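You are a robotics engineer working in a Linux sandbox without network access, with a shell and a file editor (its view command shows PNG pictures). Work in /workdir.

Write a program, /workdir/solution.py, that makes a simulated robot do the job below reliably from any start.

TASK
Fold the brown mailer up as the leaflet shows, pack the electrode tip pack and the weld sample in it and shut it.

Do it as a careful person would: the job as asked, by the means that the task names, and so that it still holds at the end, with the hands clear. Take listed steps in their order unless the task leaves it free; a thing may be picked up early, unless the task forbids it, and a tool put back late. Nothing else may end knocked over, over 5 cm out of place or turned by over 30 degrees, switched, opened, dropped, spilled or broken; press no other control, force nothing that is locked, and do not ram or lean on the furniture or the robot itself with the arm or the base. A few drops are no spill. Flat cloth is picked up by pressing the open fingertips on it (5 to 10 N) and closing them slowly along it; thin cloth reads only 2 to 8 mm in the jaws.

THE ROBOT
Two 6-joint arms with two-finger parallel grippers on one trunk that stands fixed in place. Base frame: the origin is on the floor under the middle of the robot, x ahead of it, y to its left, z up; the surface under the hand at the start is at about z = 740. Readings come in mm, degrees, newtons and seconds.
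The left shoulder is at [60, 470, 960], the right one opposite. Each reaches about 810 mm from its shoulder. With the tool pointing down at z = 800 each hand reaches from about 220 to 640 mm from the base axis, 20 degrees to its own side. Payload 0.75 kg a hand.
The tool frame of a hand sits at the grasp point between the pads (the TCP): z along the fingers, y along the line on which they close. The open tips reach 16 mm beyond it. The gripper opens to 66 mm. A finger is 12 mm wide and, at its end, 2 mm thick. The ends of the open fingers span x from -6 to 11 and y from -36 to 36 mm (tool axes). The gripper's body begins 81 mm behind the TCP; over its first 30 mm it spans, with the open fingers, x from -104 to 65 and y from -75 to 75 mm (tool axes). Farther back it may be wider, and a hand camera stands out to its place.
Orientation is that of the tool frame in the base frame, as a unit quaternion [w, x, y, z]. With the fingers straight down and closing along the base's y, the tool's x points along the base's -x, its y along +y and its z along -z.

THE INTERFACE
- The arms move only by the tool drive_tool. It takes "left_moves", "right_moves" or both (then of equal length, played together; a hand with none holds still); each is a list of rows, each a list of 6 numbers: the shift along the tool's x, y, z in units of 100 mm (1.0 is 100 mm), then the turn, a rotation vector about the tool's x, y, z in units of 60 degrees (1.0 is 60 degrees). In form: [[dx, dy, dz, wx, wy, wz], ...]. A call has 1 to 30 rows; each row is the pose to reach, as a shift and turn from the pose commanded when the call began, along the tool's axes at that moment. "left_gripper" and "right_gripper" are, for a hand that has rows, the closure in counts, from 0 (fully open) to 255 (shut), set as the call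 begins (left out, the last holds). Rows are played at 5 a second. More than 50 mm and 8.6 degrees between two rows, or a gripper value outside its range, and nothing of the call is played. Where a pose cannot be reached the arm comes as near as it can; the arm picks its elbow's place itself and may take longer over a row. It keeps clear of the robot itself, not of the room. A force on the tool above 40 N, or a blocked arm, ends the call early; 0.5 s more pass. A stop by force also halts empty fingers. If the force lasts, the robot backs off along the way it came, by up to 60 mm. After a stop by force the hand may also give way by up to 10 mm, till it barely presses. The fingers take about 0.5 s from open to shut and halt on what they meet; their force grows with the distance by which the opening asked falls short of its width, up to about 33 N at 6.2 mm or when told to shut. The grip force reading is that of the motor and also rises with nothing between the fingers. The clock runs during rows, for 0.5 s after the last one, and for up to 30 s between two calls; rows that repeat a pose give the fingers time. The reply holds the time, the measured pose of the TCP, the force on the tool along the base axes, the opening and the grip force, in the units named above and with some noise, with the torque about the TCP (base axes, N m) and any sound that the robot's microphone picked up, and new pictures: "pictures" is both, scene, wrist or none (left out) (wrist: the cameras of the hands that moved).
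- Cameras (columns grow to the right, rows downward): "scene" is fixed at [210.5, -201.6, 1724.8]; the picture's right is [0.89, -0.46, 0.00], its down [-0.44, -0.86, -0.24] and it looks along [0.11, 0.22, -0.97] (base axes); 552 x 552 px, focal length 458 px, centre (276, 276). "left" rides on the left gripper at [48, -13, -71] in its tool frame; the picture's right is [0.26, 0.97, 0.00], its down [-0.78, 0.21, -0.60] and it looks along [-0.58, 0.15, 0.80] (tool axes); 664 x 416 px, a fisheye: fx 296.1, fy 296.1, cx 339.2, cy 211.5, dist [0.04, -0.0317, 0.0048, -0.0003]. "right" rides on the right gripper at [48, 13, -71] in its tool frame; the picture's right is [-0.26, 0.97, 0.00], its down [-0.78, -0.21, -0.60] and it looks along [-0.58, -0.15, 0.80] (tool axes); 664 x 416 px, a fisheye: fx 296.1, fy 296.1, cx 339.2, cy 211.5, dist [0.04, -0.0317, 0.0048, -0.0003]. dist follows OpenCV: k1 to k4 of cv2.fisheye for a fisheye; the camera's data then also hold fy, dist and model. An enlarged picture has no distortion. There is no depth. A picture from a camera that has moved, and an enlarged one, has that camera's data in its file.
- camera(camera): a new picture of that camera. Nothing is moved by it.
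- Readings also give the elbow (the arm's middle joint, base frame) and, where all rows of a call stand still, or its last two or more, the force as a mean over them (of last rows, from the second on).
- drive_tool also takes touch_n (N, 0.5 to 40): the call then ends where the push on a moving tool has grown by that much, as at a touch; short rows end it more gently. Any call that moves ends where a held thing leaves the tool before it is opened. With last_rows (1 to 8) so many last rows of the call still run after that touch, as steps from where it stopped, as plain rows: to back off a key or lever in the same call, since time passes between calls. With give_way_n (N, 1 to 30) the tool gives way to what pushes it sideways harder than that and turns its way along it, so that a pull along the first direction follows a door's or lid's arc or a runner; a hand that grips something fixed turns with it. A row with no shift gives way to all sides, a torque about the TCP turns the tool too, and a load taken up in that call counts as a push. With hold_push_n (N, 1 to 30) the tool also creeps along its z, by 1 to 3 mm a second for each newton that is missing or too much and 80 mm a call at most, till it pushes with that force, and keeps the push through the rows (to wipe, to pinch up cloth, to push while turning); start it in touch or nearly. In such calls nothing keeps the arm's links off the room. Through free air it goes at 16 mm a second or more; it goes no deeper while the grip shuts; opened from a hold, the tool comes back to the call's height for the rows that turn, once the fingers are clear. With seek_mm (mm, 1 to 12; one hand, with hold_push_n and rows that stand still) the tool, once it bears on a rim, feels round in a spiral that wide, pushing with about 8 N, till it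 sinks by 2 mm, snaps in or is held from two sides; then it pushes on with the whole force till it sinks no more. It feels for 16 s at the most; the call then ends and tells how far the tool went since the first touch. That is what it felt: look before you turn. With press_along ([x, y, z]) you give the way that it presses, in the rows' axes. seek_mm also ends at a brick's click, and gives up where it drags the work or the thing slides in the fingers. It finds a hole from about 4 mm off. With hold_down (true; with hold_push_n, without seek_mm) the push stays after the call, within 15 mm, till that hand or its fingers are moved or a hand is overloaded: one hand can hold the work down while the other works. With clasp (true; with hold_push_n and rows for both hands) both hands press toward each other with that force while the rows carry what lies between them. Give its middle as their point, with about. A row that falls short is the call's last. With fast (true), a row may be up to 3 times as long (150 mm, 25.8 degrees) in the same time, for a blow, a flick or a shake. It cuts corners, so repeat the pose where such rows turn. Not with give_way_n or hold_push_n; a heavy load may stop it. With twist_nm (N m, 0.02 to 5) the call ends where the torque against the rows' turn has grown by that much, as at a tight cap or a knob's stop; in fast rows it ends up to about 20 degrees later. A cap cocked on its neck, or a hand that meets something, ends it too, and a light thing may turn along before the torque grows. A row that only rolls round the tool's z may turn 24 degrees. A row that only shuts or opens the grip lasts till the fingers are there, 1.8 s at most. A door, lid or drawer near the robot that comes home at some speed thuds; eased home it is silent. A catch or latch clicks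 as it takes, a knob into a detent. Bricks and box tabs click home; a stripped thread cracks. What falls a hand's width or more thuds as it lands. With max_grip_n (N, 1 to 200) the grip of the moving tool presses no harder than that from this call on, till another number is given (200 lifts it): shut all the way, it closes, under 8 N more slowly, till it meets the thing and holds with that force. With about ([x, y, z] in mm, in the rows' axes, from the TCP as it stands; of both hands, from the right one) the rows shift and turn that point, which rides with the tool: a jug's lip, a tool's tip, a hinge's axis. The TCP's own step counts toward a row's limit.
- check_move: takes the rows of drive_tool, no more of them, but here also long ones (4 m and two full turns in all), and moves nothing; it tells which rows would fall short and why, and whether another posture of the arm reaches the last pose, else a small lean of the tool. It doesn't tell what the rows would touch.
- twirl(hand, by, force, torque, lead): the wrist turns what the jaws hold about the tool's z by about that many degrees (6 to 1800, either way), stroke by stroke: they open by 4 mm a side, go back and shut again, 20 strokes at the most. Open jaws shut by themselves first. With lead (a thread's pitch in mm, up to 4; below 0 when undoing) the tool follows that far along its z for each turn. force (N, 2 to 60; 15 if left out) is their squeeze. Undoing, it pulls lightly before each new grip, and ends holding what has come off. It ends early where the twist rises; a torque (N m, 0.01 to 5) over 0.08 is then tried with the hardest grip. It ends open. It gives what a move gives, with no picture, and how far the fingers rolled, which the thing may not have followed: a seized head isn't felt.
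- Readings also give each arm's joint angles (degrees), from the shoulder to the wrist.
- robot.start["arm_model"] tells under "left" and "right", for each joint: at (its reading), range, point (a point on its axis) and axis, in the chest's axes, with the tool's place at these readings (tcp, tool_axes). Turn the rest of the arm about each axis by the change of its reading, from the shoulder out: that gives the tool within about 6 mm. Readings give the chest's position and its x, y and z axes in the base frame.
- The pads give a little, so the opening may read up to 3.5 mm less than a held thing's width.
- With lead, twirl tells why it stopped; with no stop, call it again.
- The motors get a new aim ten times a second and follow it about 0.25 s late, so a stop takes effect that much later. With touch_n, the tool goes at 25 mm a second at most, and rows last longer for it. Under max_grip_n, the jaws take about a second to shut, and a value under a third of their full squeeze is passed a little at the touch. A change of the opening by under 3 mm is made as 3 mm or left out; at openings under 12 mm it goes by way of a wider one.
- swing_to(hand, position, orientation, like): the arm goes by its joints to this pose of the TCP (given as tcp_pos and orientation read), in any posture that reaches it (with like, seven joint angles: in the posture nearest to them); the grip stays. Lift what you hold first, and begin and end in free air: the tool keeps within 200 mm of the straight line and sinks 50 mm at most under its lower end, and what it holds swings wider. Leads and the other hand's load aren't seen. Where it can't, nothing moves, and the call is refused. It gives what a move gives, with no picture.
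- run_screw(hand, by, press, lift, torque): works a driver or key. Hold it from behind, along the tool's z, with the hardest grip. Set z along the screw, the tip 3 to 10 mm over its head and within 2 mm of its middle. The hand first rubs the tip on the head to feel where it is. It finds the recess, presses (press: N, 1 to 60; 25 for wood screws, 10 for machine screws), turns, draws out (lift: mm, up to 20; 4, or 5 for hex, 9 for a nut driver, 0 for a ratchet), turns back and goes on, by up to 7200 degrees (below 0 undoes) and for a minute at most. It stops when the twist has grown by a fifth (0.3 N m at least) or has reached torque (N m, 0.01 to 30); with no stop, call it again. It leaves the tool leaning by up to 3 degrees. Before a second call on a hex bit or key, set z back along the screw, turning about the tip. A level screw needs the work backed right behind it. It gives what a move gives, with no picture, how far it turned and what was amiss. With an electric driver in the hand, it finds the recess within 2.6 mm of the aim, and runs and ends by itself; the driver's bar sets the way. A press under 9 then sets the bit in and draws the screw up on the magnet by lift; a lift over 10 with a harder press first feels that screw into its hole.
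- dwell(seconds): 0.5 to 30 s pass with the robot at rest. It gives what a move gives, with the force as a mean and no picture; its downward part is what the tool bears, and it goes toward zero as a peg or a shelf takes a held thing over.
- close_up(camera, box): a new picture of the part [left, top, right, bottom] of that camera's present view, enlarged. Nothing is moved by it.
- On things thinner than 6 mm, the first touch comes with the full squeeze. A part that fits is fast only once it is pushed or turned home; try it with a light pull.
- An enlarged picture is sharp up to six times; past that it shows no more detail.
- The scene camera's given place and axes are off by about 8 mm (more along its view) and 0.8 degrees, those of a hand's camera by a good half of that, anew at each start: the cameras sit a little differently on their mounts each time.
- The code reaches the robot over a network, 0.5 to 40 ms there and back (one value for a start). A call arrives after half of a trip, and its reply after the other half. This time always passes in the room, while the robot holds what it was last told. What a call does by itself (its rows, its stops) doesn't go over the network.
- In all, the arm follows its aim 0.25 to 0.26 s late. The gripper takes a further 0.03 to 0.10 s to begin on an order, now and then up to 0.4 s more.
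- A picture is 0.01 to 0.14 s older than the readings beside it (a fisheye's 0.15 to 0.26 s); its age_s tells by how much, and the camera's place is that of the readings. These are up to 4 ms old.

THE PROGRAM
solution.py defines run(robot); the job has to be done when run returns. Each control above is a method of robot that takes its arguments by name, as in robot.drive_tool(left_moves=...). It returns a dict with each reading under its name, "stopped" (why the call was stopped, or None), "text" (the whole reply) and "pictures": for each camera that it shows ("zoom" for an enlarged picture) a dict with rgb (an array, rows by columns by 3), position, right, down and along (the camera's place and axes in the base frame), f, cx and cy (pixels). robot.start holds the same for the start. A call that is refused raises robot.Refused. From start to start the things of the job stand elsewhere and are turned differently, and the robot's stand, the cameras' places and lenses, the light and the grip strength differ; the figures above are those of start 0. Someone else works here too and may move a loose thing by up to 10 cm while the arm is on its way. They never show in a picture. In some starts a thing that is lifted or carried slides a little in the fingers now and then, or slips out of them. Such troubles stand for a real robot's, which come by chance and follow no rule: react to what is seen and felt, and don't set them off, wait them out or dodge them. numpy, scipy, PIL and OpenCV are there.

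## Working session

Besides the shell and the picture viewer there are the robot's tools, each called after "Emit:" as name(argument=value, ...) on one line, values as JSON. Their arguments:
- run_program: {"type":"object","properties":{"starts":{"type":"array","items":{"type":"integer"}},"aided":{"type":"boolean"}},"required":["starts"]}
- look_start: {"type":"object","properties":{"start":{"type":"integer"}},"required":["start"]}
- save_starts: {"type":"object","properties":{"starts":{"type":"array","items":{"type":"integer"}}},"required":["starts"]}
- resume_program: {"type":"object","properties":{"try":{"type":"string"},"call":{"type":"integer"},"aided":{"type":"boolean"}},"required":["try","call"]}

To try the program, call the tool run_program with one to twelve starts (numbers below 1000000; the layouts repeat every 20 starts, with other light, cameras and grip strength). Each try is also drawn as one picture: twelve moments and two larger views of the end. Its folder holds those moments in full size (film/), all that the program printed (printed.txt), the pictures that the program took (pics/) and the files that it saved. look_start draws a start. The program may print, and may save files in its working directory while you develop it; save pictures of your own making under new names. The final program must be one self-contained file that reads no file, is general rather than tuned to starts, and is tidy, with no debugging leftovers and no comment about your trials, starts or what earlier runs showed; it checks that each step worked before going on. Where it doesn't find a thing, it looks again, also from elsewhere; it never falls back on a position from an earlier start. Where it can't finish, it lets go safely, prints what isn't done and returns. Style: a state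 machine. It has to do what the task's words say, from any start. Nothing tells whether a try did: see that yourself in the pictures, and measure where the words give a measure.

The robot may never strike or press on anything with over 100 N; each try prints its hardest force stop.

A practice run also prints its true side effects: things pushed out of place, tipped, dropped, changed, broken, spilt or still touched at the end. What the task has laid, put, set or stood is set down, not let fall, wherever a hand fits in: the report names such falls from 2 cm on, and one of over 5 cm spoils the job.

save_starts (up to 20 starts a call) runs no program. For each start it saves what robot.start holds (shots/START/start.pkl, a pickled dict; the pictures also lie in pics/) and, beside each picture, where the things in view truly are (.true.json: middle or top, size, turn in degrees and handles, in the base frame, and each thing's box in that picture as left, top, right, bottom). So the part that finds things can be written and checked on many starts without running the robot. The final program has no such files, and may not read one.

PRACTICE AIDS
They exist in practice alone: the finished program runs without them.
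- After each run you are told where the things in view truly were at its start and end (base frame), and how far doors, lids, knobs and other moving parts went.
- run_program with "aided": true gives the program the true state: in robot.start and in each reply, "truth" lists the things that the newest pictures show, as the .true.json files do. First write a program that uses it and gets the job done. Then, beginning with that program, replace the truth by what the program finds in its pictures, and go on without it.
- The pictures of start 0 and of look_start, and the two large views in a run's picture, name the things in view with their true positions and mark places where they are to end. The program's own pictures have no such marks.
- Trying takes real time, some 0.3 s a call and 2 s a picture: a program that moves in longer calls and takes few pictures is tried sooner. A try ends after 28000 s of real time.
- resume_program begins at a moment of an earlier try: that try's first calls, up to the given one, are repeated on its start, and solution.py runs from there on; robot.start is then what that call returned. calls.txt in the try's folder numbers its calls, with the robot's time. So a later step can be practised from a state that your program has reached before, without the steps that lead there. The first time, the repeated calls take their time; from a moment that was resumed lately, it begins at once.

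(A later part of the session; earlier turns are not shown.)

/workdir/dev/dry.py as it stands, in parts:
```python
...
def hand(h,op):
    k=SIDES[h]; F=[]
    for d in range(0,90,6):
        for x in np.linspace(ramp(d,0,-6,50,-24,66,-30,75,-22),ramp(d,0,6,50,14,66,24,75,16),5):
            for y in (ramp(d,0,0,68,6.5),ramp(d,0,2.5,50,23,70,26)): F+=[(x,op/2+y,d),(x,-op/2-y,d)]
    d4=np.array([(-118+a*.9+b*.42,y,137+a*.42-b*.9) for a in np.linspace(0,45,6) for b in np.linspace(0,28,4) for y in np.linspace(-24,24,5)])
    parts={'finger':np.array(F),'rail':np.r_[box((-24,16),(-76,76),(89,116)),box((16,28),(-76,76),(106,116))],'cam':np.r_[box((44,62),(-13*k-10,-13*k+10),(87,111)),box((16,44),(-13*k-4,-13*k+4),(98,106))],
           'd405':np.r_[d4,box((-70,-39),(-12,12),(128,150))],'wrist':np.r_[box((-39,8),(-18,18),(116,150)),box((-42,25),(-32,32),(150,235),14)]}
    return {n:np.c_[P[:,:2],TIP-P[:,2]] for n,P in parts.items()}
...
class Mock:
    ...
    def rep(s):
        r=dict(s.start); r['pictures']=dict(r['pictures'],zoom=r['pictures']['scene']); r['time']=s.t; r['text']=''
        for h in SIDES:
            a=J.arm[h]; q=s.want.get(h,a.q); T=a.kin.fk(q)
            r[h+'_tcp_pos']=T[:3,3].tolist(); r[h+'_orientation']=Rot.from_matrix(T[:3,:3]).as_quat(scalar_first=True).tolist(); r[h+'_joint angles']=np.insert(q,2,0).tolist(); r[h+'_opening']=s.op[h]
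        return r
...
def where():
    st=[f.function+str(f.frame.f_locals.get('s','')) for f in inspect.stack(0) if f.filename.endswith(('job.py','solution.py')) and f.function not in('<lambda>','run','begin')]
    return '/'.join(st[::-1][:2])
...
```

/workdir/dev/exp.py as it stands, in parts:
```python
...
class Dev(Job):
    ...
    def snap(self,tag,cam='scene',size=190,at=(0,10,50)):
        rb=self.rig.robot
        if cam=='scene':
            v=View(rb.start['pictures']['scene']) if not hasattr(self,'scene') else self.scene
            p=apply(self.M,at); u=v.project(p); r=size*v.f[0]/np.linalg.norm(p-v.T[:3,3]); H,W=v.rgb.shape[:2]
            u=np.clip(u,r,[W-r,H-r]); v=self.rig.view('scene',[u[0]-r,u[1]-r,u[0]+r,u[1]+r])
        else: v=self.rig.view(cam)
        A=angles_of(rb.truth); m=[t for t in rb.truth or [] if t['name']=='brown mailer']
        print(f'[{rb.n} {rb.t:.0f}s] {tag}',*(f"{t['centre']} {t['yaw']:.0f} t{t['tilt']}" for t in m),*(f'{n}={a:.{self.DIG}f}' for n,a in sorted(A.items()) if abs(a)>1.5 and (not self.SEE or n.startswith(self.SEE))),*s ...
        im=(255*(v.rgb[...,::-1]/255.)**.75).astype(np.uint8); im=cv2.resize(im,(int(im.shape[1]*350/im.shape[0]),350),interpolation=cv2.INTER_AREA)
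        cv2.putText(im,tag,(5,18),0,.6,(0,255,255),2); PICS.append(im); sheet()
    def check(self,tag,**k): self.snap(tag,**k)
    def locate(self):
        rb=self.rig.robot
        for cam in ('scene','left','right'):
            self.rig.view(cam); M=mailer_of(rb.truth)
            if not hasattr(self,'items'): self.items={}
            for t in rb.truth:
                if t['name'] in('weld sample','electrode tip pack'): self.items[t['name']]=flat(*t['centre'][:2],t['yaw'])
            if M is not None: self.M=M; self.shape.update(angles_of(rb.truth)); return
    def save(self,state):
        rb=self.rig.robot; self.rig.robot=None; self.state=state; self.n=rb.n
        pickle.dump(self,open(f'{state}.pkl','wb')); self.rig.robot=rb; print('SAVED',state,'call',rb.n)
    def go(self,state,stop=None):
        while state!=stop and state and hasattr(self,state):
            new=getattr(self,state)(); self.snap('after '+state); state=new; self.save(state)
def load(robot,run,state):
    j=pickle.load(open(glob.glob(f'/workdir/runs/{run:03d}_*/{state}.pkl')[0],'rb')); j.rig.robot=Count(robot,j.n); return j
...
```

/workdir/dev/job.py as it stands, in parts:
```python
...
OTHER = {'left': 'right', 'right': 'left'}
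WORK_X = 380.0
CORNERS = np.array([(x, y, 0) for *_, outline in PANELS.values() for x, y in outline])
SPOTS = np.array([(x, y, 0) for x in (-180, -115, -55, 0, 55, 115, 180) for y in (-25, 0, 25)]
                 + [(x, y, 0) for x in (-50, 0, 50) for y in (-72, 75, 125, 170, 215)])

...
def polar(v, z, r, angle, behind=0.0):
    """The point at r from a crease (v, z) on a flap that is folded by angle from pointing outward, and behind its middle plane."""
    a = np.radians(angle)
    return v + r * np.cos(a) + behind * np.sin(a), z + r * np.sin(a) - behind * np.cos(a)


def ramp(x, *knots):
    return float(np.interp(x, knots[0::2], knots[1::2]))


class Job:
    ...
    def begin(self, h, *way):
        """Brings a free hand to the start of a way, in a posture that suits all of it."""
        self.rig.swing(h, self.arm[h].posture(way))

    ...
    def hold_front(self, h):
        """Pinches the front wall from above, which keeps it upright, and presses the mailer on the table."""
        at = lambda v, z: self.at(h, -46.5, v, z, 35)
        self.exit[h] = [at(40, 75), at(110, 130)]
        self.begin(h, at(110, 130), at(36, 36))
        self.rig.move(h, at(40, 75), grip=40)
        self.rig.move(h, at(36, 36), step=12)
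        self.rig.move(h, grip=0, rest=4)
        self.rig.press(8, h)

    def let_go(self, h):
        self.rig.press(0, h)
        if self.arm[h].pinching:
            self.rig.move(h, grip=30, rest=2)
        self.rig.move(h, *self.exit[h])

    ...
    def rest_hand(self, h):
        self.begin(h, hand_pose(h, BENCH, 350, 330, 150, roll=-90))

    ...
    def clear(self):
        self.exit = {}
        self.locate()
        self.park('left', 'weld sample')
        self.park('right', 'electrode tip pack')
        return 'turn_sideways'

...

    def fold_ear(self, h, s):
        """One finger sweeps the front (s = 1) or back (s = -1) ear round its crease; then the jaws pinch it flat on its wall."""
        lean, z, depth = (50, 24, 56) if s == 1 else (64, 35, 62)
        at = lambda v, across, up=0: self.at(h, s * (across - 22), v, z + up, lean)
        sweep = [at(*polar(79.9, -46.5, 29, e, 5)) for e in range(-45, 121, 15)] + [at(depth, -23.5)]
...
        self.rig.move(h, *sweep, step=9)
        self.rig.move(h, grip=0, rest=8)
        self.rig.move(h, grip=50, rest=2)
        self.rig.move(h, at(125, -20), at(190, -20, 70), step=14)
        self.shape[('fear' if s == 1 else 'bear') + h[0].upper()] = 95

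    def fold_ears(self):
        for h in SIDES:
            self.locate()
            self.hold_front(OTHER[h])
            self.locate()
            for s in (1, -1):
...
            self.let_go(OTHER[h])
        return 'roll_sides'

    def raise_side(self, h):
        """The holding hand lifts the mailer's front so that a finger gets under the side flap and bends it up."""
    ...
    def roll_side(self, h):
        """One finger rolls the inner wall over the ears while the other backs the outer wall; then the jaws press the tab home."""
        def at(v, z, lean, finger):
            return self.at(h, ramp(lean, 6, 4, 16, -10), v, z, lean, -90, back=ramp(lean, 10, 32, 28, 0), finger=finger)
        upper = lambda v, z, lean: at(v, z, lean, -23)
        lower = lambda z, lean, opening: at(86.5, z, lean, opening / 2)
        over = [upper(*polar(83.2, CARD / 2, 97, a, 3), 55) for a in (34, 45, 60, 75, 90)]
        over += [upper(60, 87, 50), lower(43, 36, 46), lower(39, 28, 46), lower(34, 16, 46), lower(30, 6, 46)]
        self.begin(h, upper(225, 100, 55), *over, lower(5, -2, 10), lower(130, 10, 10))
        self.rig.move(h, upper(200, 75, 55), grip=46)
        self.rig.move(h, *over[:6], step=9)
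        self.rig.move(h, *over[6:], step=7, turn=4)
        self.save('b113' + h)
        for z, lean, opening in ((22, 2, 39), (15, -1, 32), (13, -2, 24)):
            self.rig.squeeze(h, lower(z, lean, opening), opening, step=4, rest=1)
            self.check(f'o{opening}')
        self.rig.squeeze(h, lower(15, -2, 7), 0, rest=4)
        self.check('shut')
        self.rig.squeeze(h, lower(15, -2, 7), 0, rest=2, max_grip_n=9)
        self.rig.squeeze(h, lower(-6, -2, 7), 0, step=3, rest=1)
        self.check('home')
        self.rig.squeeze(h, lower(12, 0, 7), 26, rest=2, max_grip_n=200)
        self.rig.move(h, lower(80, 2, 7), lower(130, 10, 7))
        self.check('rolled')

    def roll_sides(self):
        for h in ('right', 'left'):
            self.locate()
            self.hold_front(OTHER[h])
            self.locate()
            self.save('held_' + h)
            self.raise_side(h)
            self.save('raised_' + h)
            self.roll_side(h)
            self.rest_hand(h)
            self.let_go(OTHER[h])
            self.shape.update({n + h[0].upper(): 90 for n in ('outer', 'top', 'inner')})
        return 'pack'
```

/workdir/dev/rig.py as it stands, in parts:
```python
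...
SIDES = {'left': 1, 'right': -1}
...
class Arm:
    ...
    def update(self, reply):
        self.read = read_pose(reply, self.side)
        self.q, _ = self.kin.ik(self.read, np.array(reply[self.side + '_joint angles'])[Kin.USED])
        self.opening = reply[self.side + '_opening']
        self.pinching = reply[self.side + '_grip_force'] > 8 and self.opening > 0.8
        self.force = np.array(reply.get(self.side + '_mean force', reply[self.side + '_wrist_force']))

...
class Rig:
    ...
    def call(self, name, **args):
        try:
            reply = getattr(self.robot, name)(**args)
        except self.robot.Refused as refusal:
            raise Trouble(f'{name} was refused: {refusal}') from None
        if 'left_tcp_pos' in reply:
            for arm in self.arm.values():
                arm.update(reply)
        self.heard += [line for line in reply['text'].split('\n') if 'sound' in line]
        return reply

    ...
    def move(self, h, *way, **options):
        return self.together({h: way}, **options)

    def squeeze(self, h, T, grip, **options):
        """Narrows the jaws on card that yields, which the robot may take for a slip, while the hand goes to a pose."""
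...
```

```bash
cd /workdir; python3 - <<'E'
s=open('dev/rig.py').read()
s=s.replace("if 'sound' in line]","if line.startswith('heard')]")
open('dev/rig.py','w').write(s)
d=open('dev/dry.py').read()
d=d.replace("ramp(d,0,6,50,14,66,24,75,16)","ramp(d,0,6,50,21,66,30,75,16)").replace("r['text']=''","r['text']='heard: click'")
open('dev/dry.py','w').write(d)
e=open('dev/exp.py').read()
e=e.replace(",*self.rig.heard); self.rig.heard=[]",")")
open('dev/exp.py','w').write(e)
s=open('dev/job.py').read()
a=s.index("        self.save('b113' + h)"); b=s.index("    def roll_sides(self")
s=s[:a]+'''        self.rig.heard.clear()
        for z, lean, opening in ((25, 2, 39), (22, -2, 26)):
            self.rig.squeeze(h, lower(z, lean, opening), opening, step=4, rest=1)
        for force in (10, 7, 13):
            self.rig.squeeze(h, lower(22, -2, 8), 0, rest=4, max_grip_n=200)
            self.check('shut')
            self.rig.squeeze(h, lower(22, 0, 9), 16, rest=1)
            self.rig.squeeze(h, lower(42, 0, 9), 16, step=7, rest=1)
            self.rig.squeeze(h, lower(42, 0, 9), 0, rest=6, max_grip_n=force)
            self.rig.squeeze(h, lower(12, 0, 9), 0, step=3, rest=1)
            self.check('home')
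            if any('click' in sound for sound in self.rig.heard):
                break
            self.rig.squeeze(h, lower(24, -2, 9), 18, rest=2, max_grip_n=200)
        self.rig.squeeze(h, lower(26, 0, 9), 26, rest=2, max_grip_n=200)
        self.rig.move(h, lower(80, 2, 9), lower(130, 10, 9))

    def roll_sides(self):
        for h in ('right', 'left'):
            self.locate()
            self.hold_front(OTHER[h])
            self.locate()
            self.raise_side(h)
            self.roll_side(h)
            self.rest_hand(h)
            self.let_go(OTHER[h])
            self.shape.update({n + h[0].upper(): 90 for n in ('outer', 'top', 'inner')})
        return 'fold_wings'

    def fold_wings(self):
        for h in SIDES:
            self.locate()
            self.hold_front(OTHER[h])
            self.locate()
            self.fold_flap(h, 'wing')
            self.check('wing')
            if h == 'left':
                self.let_go(OTHER[h])
        return 'fold_tuck'

    def fold_tuck(self):
        """Pinches the tuck flap from above and takes it backward: that folds it, and bends the lid out of the hands' way."""
        h = 'right'
        def at(lid, tuck, r=22):
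            corner = polar(*LID_CREASE, LID, 90 + lid)
            u, z = polar(*corner, r, 90 + lid + tuck)
            return self.at(h, u, 25, z, back=lid + tuck)
        bend = [at(-a, ramp(a, 0, 0, 40, 40, 80, 100)) for a in range(0, 81, 10)]
        self.begin(h, at(0, 0, 120), *bend, at(-45, 57, 110))
        self.rig.move(h, at(0, 0, 65), grip=50)
        self.rig.move(h, bend[0], step=12)
        self.rig.move(h, grip=0, rest=4)
        self.rig.move(h, *bend[1:], step=9, rest=10)
        self.check('back')
        self.rig.move(h, at(-60, 75), at(-45, 57), step=9)
        self.rig.move(h, grip=44, rest=2)
        self.rig.move(h, at(-45, 57, 110))
        self.shape.update(lid=-43, tuck=55)
        self.rest_hand(h)
        self.let_go(OTHER[h])
        return 'pack'
'''
a=s.index("    def fold_ear(self"); b=s.index("    def fold_ears(self")
s=s[:a]+'''    def fold_flap(self, h, flap):
        """One finger sweeps an ear or a wing round its upright crease; then the jaws pinch it flat on its wall."""
        s, crease, lean, z = {'fear': (1, 79.9, 50, 24), 'bear': (-1, 79.9, 64, 35), 'wing': (-1, 72, 66, 88)}[flap]
        at = lambda v, across, up=0: self.at(h, s * (across - 22), v, z + up, lean)
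        sweep = [at(*polar(crease, -46.5, 29, e, 5)) for e in range(-45, 121, 15)] + [at(crease - 20, -23.5)]
        self.begin(h, at(190, -72, 70), *sweep, at(150, -20, 70))
        self.rig.move(h, at(140, -72, 5), grip=44)
        self.rig.move(h, *sweep, step=9)
        self.rig.move(h, grip=0, rest=8)
        self.rig.move(h, grip=50, rest=2)
        self.rig.move(h, at(125, -20), at(190, -20, 70), step=14)
        self.shape[flap + h[0].upper()] = 95

'''+s[b:]
s=s.replace("""            for s in (1, -1):
                self.fold_ear(h, s)""","""            for ear in ('fear', 'bear'):
                self.fold_flap(h, ear)""")
s=s.replace("WORK_X = 380.0\n","WORK_X = 380.0\nLID_CREASE = (47.5, 59.3)\nLID = 89.6\n")
s=s.replace("self.begin(h, at(110, 130), at(36, 36))","self.begin(h, at(110, 130), at(36, 40))").replace("self.rig.move(h, at(36, 36), step=12)","self.rig.move(h, at(36, 40), step=12)")
open('dev/job.py','w').write(s)
d=open('dev/dry.py').read()
d=d.replace("str(f.frame.f_locals.get('s',''))","str(f.frame.f_locals.get('flap',''))")
open('dev/dry.py','w').write(d)
E
cat > solution.py <<'E'
import sys; sys.path.insert(0,'/workdir/dev')
from exp import *
def run(robot):
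    j=load(robot,36,'roll_sides')
    j.go('roll_sides')
E
python3 dev/dry.py 1
```

```text
! roll_sides 108s ! fold_wings 45s
roll_sides/roll_side r: hands=23
roll_sides/rest_hand r: ~hands=35
roll_sides/roll_side l: hands=23
roll_sides/rest_hand l: ~hands=35
fold_wings/fold_flapwing l: finger-wingL=0 finger-lid=1 rail-wingL=12
fold_wings/hold_front l: rail-wingL=2
fold_wings/fold_flapwing r: finger-wingR=0 finger-lid=1 rail-wingR=12Traceback (most recent call last):
  File "/workdir/dev/dry.py", line 106, in <module>
    with contextlib.redirect_stdout(buf): runpy.run_path('/workdir/solution.py')['run'](m)
                                          ~~~~~~~~~~~~~~~~~~~~~~~~~~~~~~~~~~~~~~~~~~~~~^^^
  File "/workdir/solution.py", line 5, in run
    j.go('roll_sides')
    ~~~~^^^^^^^^^^^^^^
  File "/workdir/dev/dry.py", line 89, in go
    t=m.t; new=getattr(self,state)(); self.shape.update(AFTER.get(state,{})); print(f'! {state} {m.t-t:.0f}s'); state=new
               ~~~~~~~~~~~~~~~~~~~^^
  File "/workdir/dev/job.py", line 346, in fold_tuck
    self.begin(h, at(0, 0, 120), *bend, at(-45, 57, 110))
    ~~~~~~~~~~^^^^^^^^^^^^^^^^^^^^^^^^^^^^^^^^^^^^^^^^^^^
  File "/workdir/dev/job.py", line 57, in begin
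    self.rig.swing(h, self.arm[h].posture(way))
                      ~~~~~~~~~~~~~~~~~~~^^^^^
  File "/workdir/dev/rig.py", line 88, in posture
    raise Trouble(f'the {self.side} hand cannot follow the way from {way[0][:3, 3].round()}')
rig.Trouble: the right hand cannot follow the way from [ 432.  -19. 1025.]
```

```bash
cd /workdir; ls; ls dev runs | head -80; cat solution.py; wc -l dev/*.py
```

```text
dev
old
pics
runs
shots
solution.py
start0
view
dev:
__pycache__
after.py
cal1.pkl
dry.py
exp.py
geo.py
job.py
maps.py
model.py
plate.py
probe.py
reach.py
rig.py
sil.py
vis0.py

runs:
002_start8
003_start1
004_start7
005_start7
006_start1
007_start1
008_start1
009_start1
010_start1
011_start1
012_start1
013_start1
014_start1
015_start1
016_start1
017_start1
018_start1
019_start1
020_start1
021_start1
022_start1
023_start1
024_start1
025_start1
026_start1
027_start1
028_start1
029_start1
030_start1
031_start1
032_start1
033_start1
034_start1
035_start1
036_start1
037_start1
038_start1
039_start1
040_start1
import sys; sys.path.insert(0,'/workdir/dev')
from exp import *
def run(robot):
    j=load(robot,36,'roll_sides')
    j.go('roll_sides')
    1 dev/after.py
  110 dev/dry.py
   85 dev/exp.py
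   84 dev/geo.py
  358 dev/job.py
   15 dev/maps.py
   66 dev/model.py
    7 dev/plate.py
   14 dev/probe.py
   11 dev/reach.py
  211 dev/rig.py
   11 dev/sil.py
   53 dev/vis0.py
 1026 total
```

```bash
cd /workdir; cat dev/geo.py dev/model.py dev/rig.py
```

```text
import numpy as np
from scipy.spatial.transform import Rotation as Rot

def unit(v):
    v = np.asarray(v, float)
    return v / np.linalg.norm(v)

def rot(axis, deg):
    x, y, z = unit(axis)
    K = np.array([[0, -z, y], [z, 0, -x], [-y, x, 0]])
    a = np.radians(deg)
    return np.eye(3) + np.sin(a) * K + (1 - np.cos(a)) * K @ K

def pose(R=None, p=(0, 0, 0)):
    T = np.eye(4)
    if R is not None:
        T[:3, :3] = R
    T[:3, 3] = p
    return T

def inv(T):
    return pose(T[:3, :3].T, -T[:3, :3].T @ T[:3, 3])

def apply(T, P):
    return np.asarray(P, float) @ T[:3, :3].T + T[:3, 3]

def turn_about(point, axis, deg):
    R = rot(axis, deg)
    return pose(R, np.asarray(point, float) - R @ point)

def rotvec(R):
    return Rot.from_matrix(R).as_rotvec(degrees=True)

def from_rotvec(v):
    return Rot.from_rotvec(v, degrees=True).as_matrix()

def blend(A, B, s):
    return pose(A[:3, :3] @ from_rotvec(s * rotvec(A[:3, :3].T @ B[:3, :3])), A[:3, 3] + s * (B[:3, 3] - A[:3, 3]))

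def gap(A, B):
    return np.linalg.norm(A[:3, 3] - B[:3, 3]), np.linalg.norm(rotvec(A[:3, :3].T @ B[:3, :3]))

def aim(z, y):
    z = unit(z)
    y = unit(np.asarray(y, float) - z * np.dot(y, z))
    return np.column_stack([np.cross(y, z), y, z])

def read_pose(r, side):
    return pose(Rot.from_quat(r[side + '_orientation'], scalar_first=True).as_matrix(), r[side + '_tcp_pos'])

class Kin:
    USED = [0, 1, 3, 4, 5, 6]
    def __init__(self, start, side):
        m = start['arm_model'][side]
        chest = pose(np.array(start['chest axes']).T, start['chest position'])
        self.at = np.array(m['at'])[self.USED]
        self.range = np.array(m['range'])[self.USED]
        self.point = apply(chest, np.array(m['point'])[self.USED])
        self.axis = np.array([unit(a) for a in np.array(m['axis'])[self.USED]]) @ chest[:3, :3].T
        self.home = chest @ pose(Rot.from_matrix(np.array(m['tool_axes']).T).as_matrix(), m['tcp'])
    def fk(self, q, full=False):
        T = np.eye(4)
        pts, axs = [], []
        for p, a, d in zip(self.point, self.axis, np.asarray(q) - self.at):
            pts.append(T[:3, :3] @ p + T[:3, 3])
            axs.append(T[:3, :3] @ a)
            T = T @ turn_about(p, a, d)
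        T = T @ self.home
        return (T, np.array(pts), np.array(axs)) if full else T
    def jac(self, q):
        T, pts, axs = self.fk(q, True)
        return T, np.vstack([np.radians(np.cross(axs, T[:3, 3] - pts)).T, axs.T])
    def ik(self, T, q):
        q = np.array(q, float)
        W = np.array([1, 1, 1, 3, 3, 3.])
        for _ in range(60):
            C, J = self.jac(q)
            e = np.r_[T[:3, 3] - C[:3, 3], rotvec(T[:3, :3] @ C[:3, :3].T)] * W
            if np.linalg.norm(e) < 0.02:
                break
            J = J * W[:, None]
            d = np.linalg.solve(J.T @ J + 1e-3 * np.eye(6), J.T @ e)
            q = np.clip(q + d * min(1, 20 / np.abs(d).max()), self.range[:, 0], self.range[:, 1])
        return q, np.linalg.norm(e)
from geo import *

CARD = 2.6
def _sym(half):
    return half + [(-x, y) for x, y in reversed(half) if x]
def _symy(half):
    return half + [(x, -y) for x, y in reversed(half)]
_EAR = [(80, 49.6), (118.6, 49.6), (122.6, 53.6), (122.6, 86.6), (97.6, 101.4), (80, 102.8)]
_WING = [(72, 107), (80.5, 108), (88.5, 111), (97, 116.3), (105, 123.6), (113, 133.4), (121.2, 145), (121.2, 170.2), (72, 187.2)]
# name: (parent, point on the crease, crease axis, outline in the flat blank)
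PANELS = {
    'base': (None, (0, 0), (1, 0), _sym([(83.2, -46.5), (83.2, 46.5)])),
    'front': ('base', (0, -46.5), (-1, 0), _sym([(0, -93.3), (5.5, -94.8), (9.5, -98.8), (11, -104.3), (80.6, -104.3), (80.6, -46.5)])),
    'back': ('base', (0, 46.5), (1, 0), _sym([(80.6, 46.5), (80.6, 104.7)])),
    'lid': ('back', (0, 104.5), (1, 0), _sym([(73, 104.5), (73, 194.3)])),
    'tuck': ('lid', (0, 194.1), (1, 0), _sym([(67.8, 194.1), (67.8, 223.5), (66.2, 232), (61.5, 239), (54.2, 243.6), (45.8, 245.2)])),
}
for _tag, _s in (('R', 1), ('L', -1)):
    _m = lambda pts: [(_s * x, y) for x, y in pts]
    PANELS.update({
        'fear' + _tag: ('front', (_s * 79.9, 0), (0, -_s), _m([(x, -y) for x, y in _EAR])),
        'bear' + _tag: ('back', (_s * 79.9, 0), (0, -_s), _m(_EAR)),
        'wing' + _tag: ('lid', (_s * 72, 0), (0, -_s), _m(_WING)),
        'outer' + _tag: ('base', (_s * 83.2, 0), (0, -_s), _m(_symy([(83.2, 46.6), (89, 47.9), (142.2, 47.9)]))),
        'top' + _tag: ('outer' + _tag, (_s * 141.3, 0), (0, -_s), _m(_symy([(141.3, 43.9), (148.1, 43.6)]))),
        'inner' + _tag: ('top' + _tag, (_s * 148.1, 0), (0, -_s), _m(_symy([(148.1, 43.6), (204.6, 40.8), (204.6, 9.6), (207.6, 8)]))),
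    })

def panel_frames(angles):
    frames = {}
    for name, (parent, at, axis, _) in PANELS.items():
        frames[name] = np.eye(4) if parent is None else frames[parent] @ turn_about((*at, CARD / 2), (*axis, 0), angles.get(name, 0))
    return frames

class View:
    def __init__(self, pic):
        self.rgb = pic['rgb']
        self.T = pose(Rot.from_matrix(np.array([pic['right'], pic['down'], pic['along']]).T).as_matrix(), pic['position'])
        self.f = np.array([pic['f'], pic.get('fy', pic['f'])])
        self.c = np.array([pic['cx'], pic['cy']]) - 0.5
        self.k = pic.get('dist') if pic.get('model') == 'fisheye' else None
        self.radial = pic.get('dist') if self.k is None else None
    def pixels(self, Q):
        if self.k is None:
            return Q[..., :2] / np.maximum(Q[..., 2:], 1e-3) * self.f + self.c
        r = np.hypot(Q[..., 0], Q[..., 1]) + 1e-9
        t = np.minimum(np.arctan2(r, Q[..., 2]), 1.6)
        k, t2 = self.k, t * t
        return Q[..., :2] * (t * (1 + t2 * (k[0] + t2 * (k[1] + t2 * (k[2] + t2 * k[3])))) / r)[..., None] * self.f + self.c
    def project(self, P, T=None):
        return self.pixels(apply(inv(self.T if T is None else T), P))
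    def rays(self, uv):
        m = (np.asarray(uv, float) - self.c) / self.f
        if self.k is None:
            d = np.concatenate([m, np.ones_like(m[..., :1])], -1)
        else:
            rd = np.linalg.norm(m, axis=-1) + 1e-9
            t, k = rd.copy(), self.k
            for _ in range(8):
                t2 = t * t
                t = rd / (1 + t2 * (k[0] + t2 * (k[1] + t2 * (k[2] + t2 * k[3]))))
            d = np.concatenate([m * (np.sin(t) / rd)[..., None], np.cos(t)[..., None]], -1)
        return d @ self.T[:3, :3].T
    def on_plane(self, uv, z):
        d = self.rays(uv)
        return self.T[:3, 3] + d * ((z - self.T[2, 3]) / d[..., 2])[..., None]
from model import *

# ---------------------------------------------------------------- arms

SIDES = {'left': 1, 'right': -1}
TIP = 16.0
OPEN = 66.0
TABLE = 740.0


class Trouble(Exception):
    """A step did not do what it should."""


class Slipped(Trouble):
    """What the jaws held has left them."""


class Arm:
    """One arm: its calibrated kinematics and the command that its soft joints follow."""

    STIFFNESS = np.array([2.5, 4.6, 4.2, 0.7, 2.0, 0.3])
    SAG = np.array([0, 1.2, 0.42, 0, 0.1, 0])
    PLAY = np.array([0.2, 1.12, 0.6, 0.35, 0.28, 0.35])
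    REVERSAL = np.array([0.06, 0.1, 0.1, 0.3, 0.3, 0.3])
    WRISTS = [(q4, q5, q6) for q4, q5 in ((0, 60), (90, 40), (-90, 40), (0, -40), (90, -40), (-90, -40))
              for q6 in (-130, 0, 130)]

    def __init__(self, start, side):
        self.side, self.kin = side, Kin(start, side)
        self.offset = np.zeros(6)
        self.mount = np.eye(4)
        self.sag, self.play = self.SAG.copy(), self.PLAY.copy()
        self.push = np.zeros(3)
        self.update(start)
        self.resume()

    def update(self, reply):
        self.read = read_pose(reply, self.side)
        self.q, _ = self.kin.ik(self.read, np.array(reply[self.side + '_joint angles'])[Kin.USED])
        self.opening = reply[self.side + '_opening']
        self.pinching = reply[self.side + '_grip_force'] > 8 and self.opening > 0.8
        self.force = np.array(reply.get(self.side + '_mean force', reply[self.side + '_wrist_force']))

    def resume(self):
        """After a stop the robot holds the arm where it is."""
        self.cmd, self.goal_q = self.kin.fk(self.q - self.sag), self.q.copy()
        self.drift, self.load = np.zeros(6), np.zeros(3)

    @property
    def T(self):
        return self.kin.fk(self.q + self.offset)

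    @property
    def goal(self):
        return self.kin.fk(self.goal_q + self.offset)

    def solve(self, T, seed):
        q, err = self.kin.ik(T, seed + self.offset)
        return q - self.offset, err

    def track(self, poses, q):
        """The joint goals for poses that follow each other closely, or None if the arm cannot keep to them."""
        out = []
        for T in poses:
            new, err = self.solve(T, q)
            if err > 1 or np.abs(new - q).max() > 30:
                return None
            out.append(q := new)
        return out

    def posture(self, way):
        """The posture at the start of a way from which all of it stays clear of joint limits and of the straight wrist."""
        poses = [T for A, B in zip(way, way[1:]) for T in between(A, B, count(A, B, 40, 8))]
        tried, ranked = [], []
        for wrist in self.WRISTS:
            q, err = self.solve(way[0], np.r_[50, 30, 90, wrist])
            if err > 0.5 or any(np.abs(q - other).max() < 5 for other in tried):
                continue
            tried.append(q)
            rest = self.track(poses, q)
            if rest is not None:
                Q = np.array([q] + rest)
                room = min((Q - self.kin.range[:, 0]).min(), (self.kin.range[:, 1] - Q).min(), np.abs(Q[:, 4]).min() - 9)
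                if room > 2:
                    ranked.append((np.abs(q - self.goal_q)[3:].max() / 40 + 3 * (q[4] < 0) - min(room, 14), q))
        if not ranked:
            raise Trouble(f'the {self.side} hand cannot follow the way from {way[0][:3, 3].round()}')
        return min(ranked, key=lambda entry: entry[0])[1]

    def commands(self, goals):
        """The poses to command so that sagging, sticky joints reach these goals and press with the wanted push."""
        out, last = [], self.q
        for q in goals:
            self.drift = np.clip(self.drift + (q - last) / self.REVERSAL, -1, 1)
            self.load = self.load + np.clip(self.push - self.load, -5, 5)
            wind = np.degrees(self.kin.jac(q)[1][:3]).T @ self.load / 1000 / self.STIFFNESS
            out.append(self.kin.fk(q - self.sag + self.play * self.drift + wind))
            last = q
        return out


class Rig:
    """The robot's controls, in terms of true poses of its hands."""

    def __init__(self, robot):
        self.robot = robot
        self.arm = {h: Arm(robot.start, h) for h in SIDES}
        self.heard = []

    def call(self, name, **args):
        try:
            reply = getattr(self.robot, name)(**args)
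        except self.robot.Refused as refusal:
            raise Trouble(f'{name} was refused: {refusal}') from None
        if 'left_tcp_pos' in reply:
            for arm in self.arm.values():
                arm.update(reply)
        self.heard += [line for line in reply['text'].split('\n') if line.startswith('heard')]
        return reply

    def swing(self, h, q):
        """Takes a free hand to a posture by its joints."""
        arm = self.arm[h]
        aim_q = q - arm.sag
        T = arm.kin.fk(aim_q)
        reply = self.call('swing_to', hand=h, position=T[:3, 3].tolist(), like=np.insert(aim_q, 2, 0).tolist(),
                          orientation=Rot.from_matrix(T[:3, :3]).as_quat(scalar_first=True).tolist())
        arm.resume()
        if reply['stopped']:
            raise Trouble(f'the {h} arm was stopped: {reply["stopped"]}')
        arm.cmd, arm.goal_q = T, q

    def play(self, goals, grip=None, pictures='none', **options):
        """Plays the joint goals of one or both hands, one a row."""
        rows = max(map(len, goals.values()))
        for i in range(0, rows, 30):
            for h, qs in goals.items():
                arm = self.arm[h]
                poses = arm.commands(qs[i:i + 30])
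                steps = [inv(arm.cmd) @ T for T in poses]
                options[h + '_moves'] = [np.r_[D[:3, 3] / 100, rotvec(D[:3, :3]) / 60].tolist() for D in steps]
                if grip is not None:
                    options[h + '_gripper'] = int(np.clip(round(255 * (1 - grip / OPEN)), 0, 255))
                arm.cmd, arm.goal_q = poses[-1], qs[i:i + 30][-1]
            reply = self.call('drive_tool', pictures=pictures if i + 30 >= rows else 'none', **options)
            if reply['stopped'] or 'out of reach' in reply['text']:
                for h in goals:
                    self.arm[h].resume()
                told = [line for line in reply['text'].split('\n') if 'stopped' in line or 'reach' in line]
                raise (Slipped if 'left the tool' in reply['text'] else Trouble)('a move was cut short: ' + ' '.join(told))
        return reply

    def together(self, ways, step=22.0, turn=5.0, rest=0, **options):
        """Takes hands along straight lines through their poses; step and turn are the most per row, rest adds rows that stand still."""
        legs = {h: list(zip([self.arm[h].goal, *way], way)) for h, way in ways.items()}
        counts = np.max([[count(A, B, step, turn) for A, B in pairs] for pairs in legs.values()], axis=0)
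        goals = {}
        for h, pairs in legs.items():
            arm = self.arm[h]
            qs = arm.track([T for (A, B), n in zip(pairs, counts) for T in between(A, B, n)], arm.goal_q)
            if qs is None:
                raise Trouble(f'the {h} hand cannot reach {ways[h][-1][:3, 3].round()}')
            qs = qs or [arm.goal_q]
            goals[h] = qs + qs[-1:] * rest
        return self.play(goals, **options)

    def move(self, h, *way, **options):
        return self.together({h: way}, **options)

    def squeeze(self, h, T, grip, **options):
        """Narrows the jaws on card that yields, which the robot may take for a slip, while the hand goes to a pose."""
        for _ in range(3):
            try:
                return self.move(h, T, grip=grip, **options)
            except Slipped:
                pass
        return self.move(h, T, grip=grip, **options)

    def press(self, newtons, *hands, inward=0):
        """Makes hands press down, and toward the other hand, where they stand; with 0 they stop pressing."""
        for h in hands:
            self.arm[h].push = np.array([0, -SIDES[h] * inward, -newtons], float)
        self.together({h: [] for h in hands}, rest=int(max(np.abs(self.arm[h].push - self.arm[h].load).max() for h in hands) / 5))

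    def view(self, camera, box=None):
        if box is None:
            return View(self.call('camera', camera=camera)['pictures'][camera])
        return View(self.call('close_up', camera=camera, box=[int(b) for b in box])['pictures']['zoom'])


def count(A, B, step, turn):
    return max(1, int(np.ceil(max(np.array(gap(A, B)) / [step, turn]) - 1e-3)))


def between(A, B, n):
    return [blend(A, B, i / n) for i in range(1, n + 1)]


def hand_pose(h, frame, u, v, z, lean=0, roll=0, turn=0, back=0, finger=0):
    """A pose of a hand in a frame on the table; the two hands mirror each other.

    The middle between the fingertips is u ahead, v to the hand's own side and z up. The hand leans outward by lean and
    toward the robot by back, and turn swings it about the upright. At roll 0 its camera is outside and it closes along u.
    With finger, the point that far outward along the closing line is placed instead of the middle.
    """
    k = SIDES[h]
    R = (rot([0, 0, 1], k * turn) @ rot([1, 0, 0], -k * lean) @ rot([0, 1, 0], -back)
         @ aim([0, 0, -1], [k, 0, 0]) @ rot([0, 0, 1], k * roll))
    outward = R[:, 1] * np.sign(k * R[1, 1] - R[2, 1])
    return frame @ pose(R, np.array([u, k * v, z]) - TIP * R[:, 2] - finger * outward)
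```

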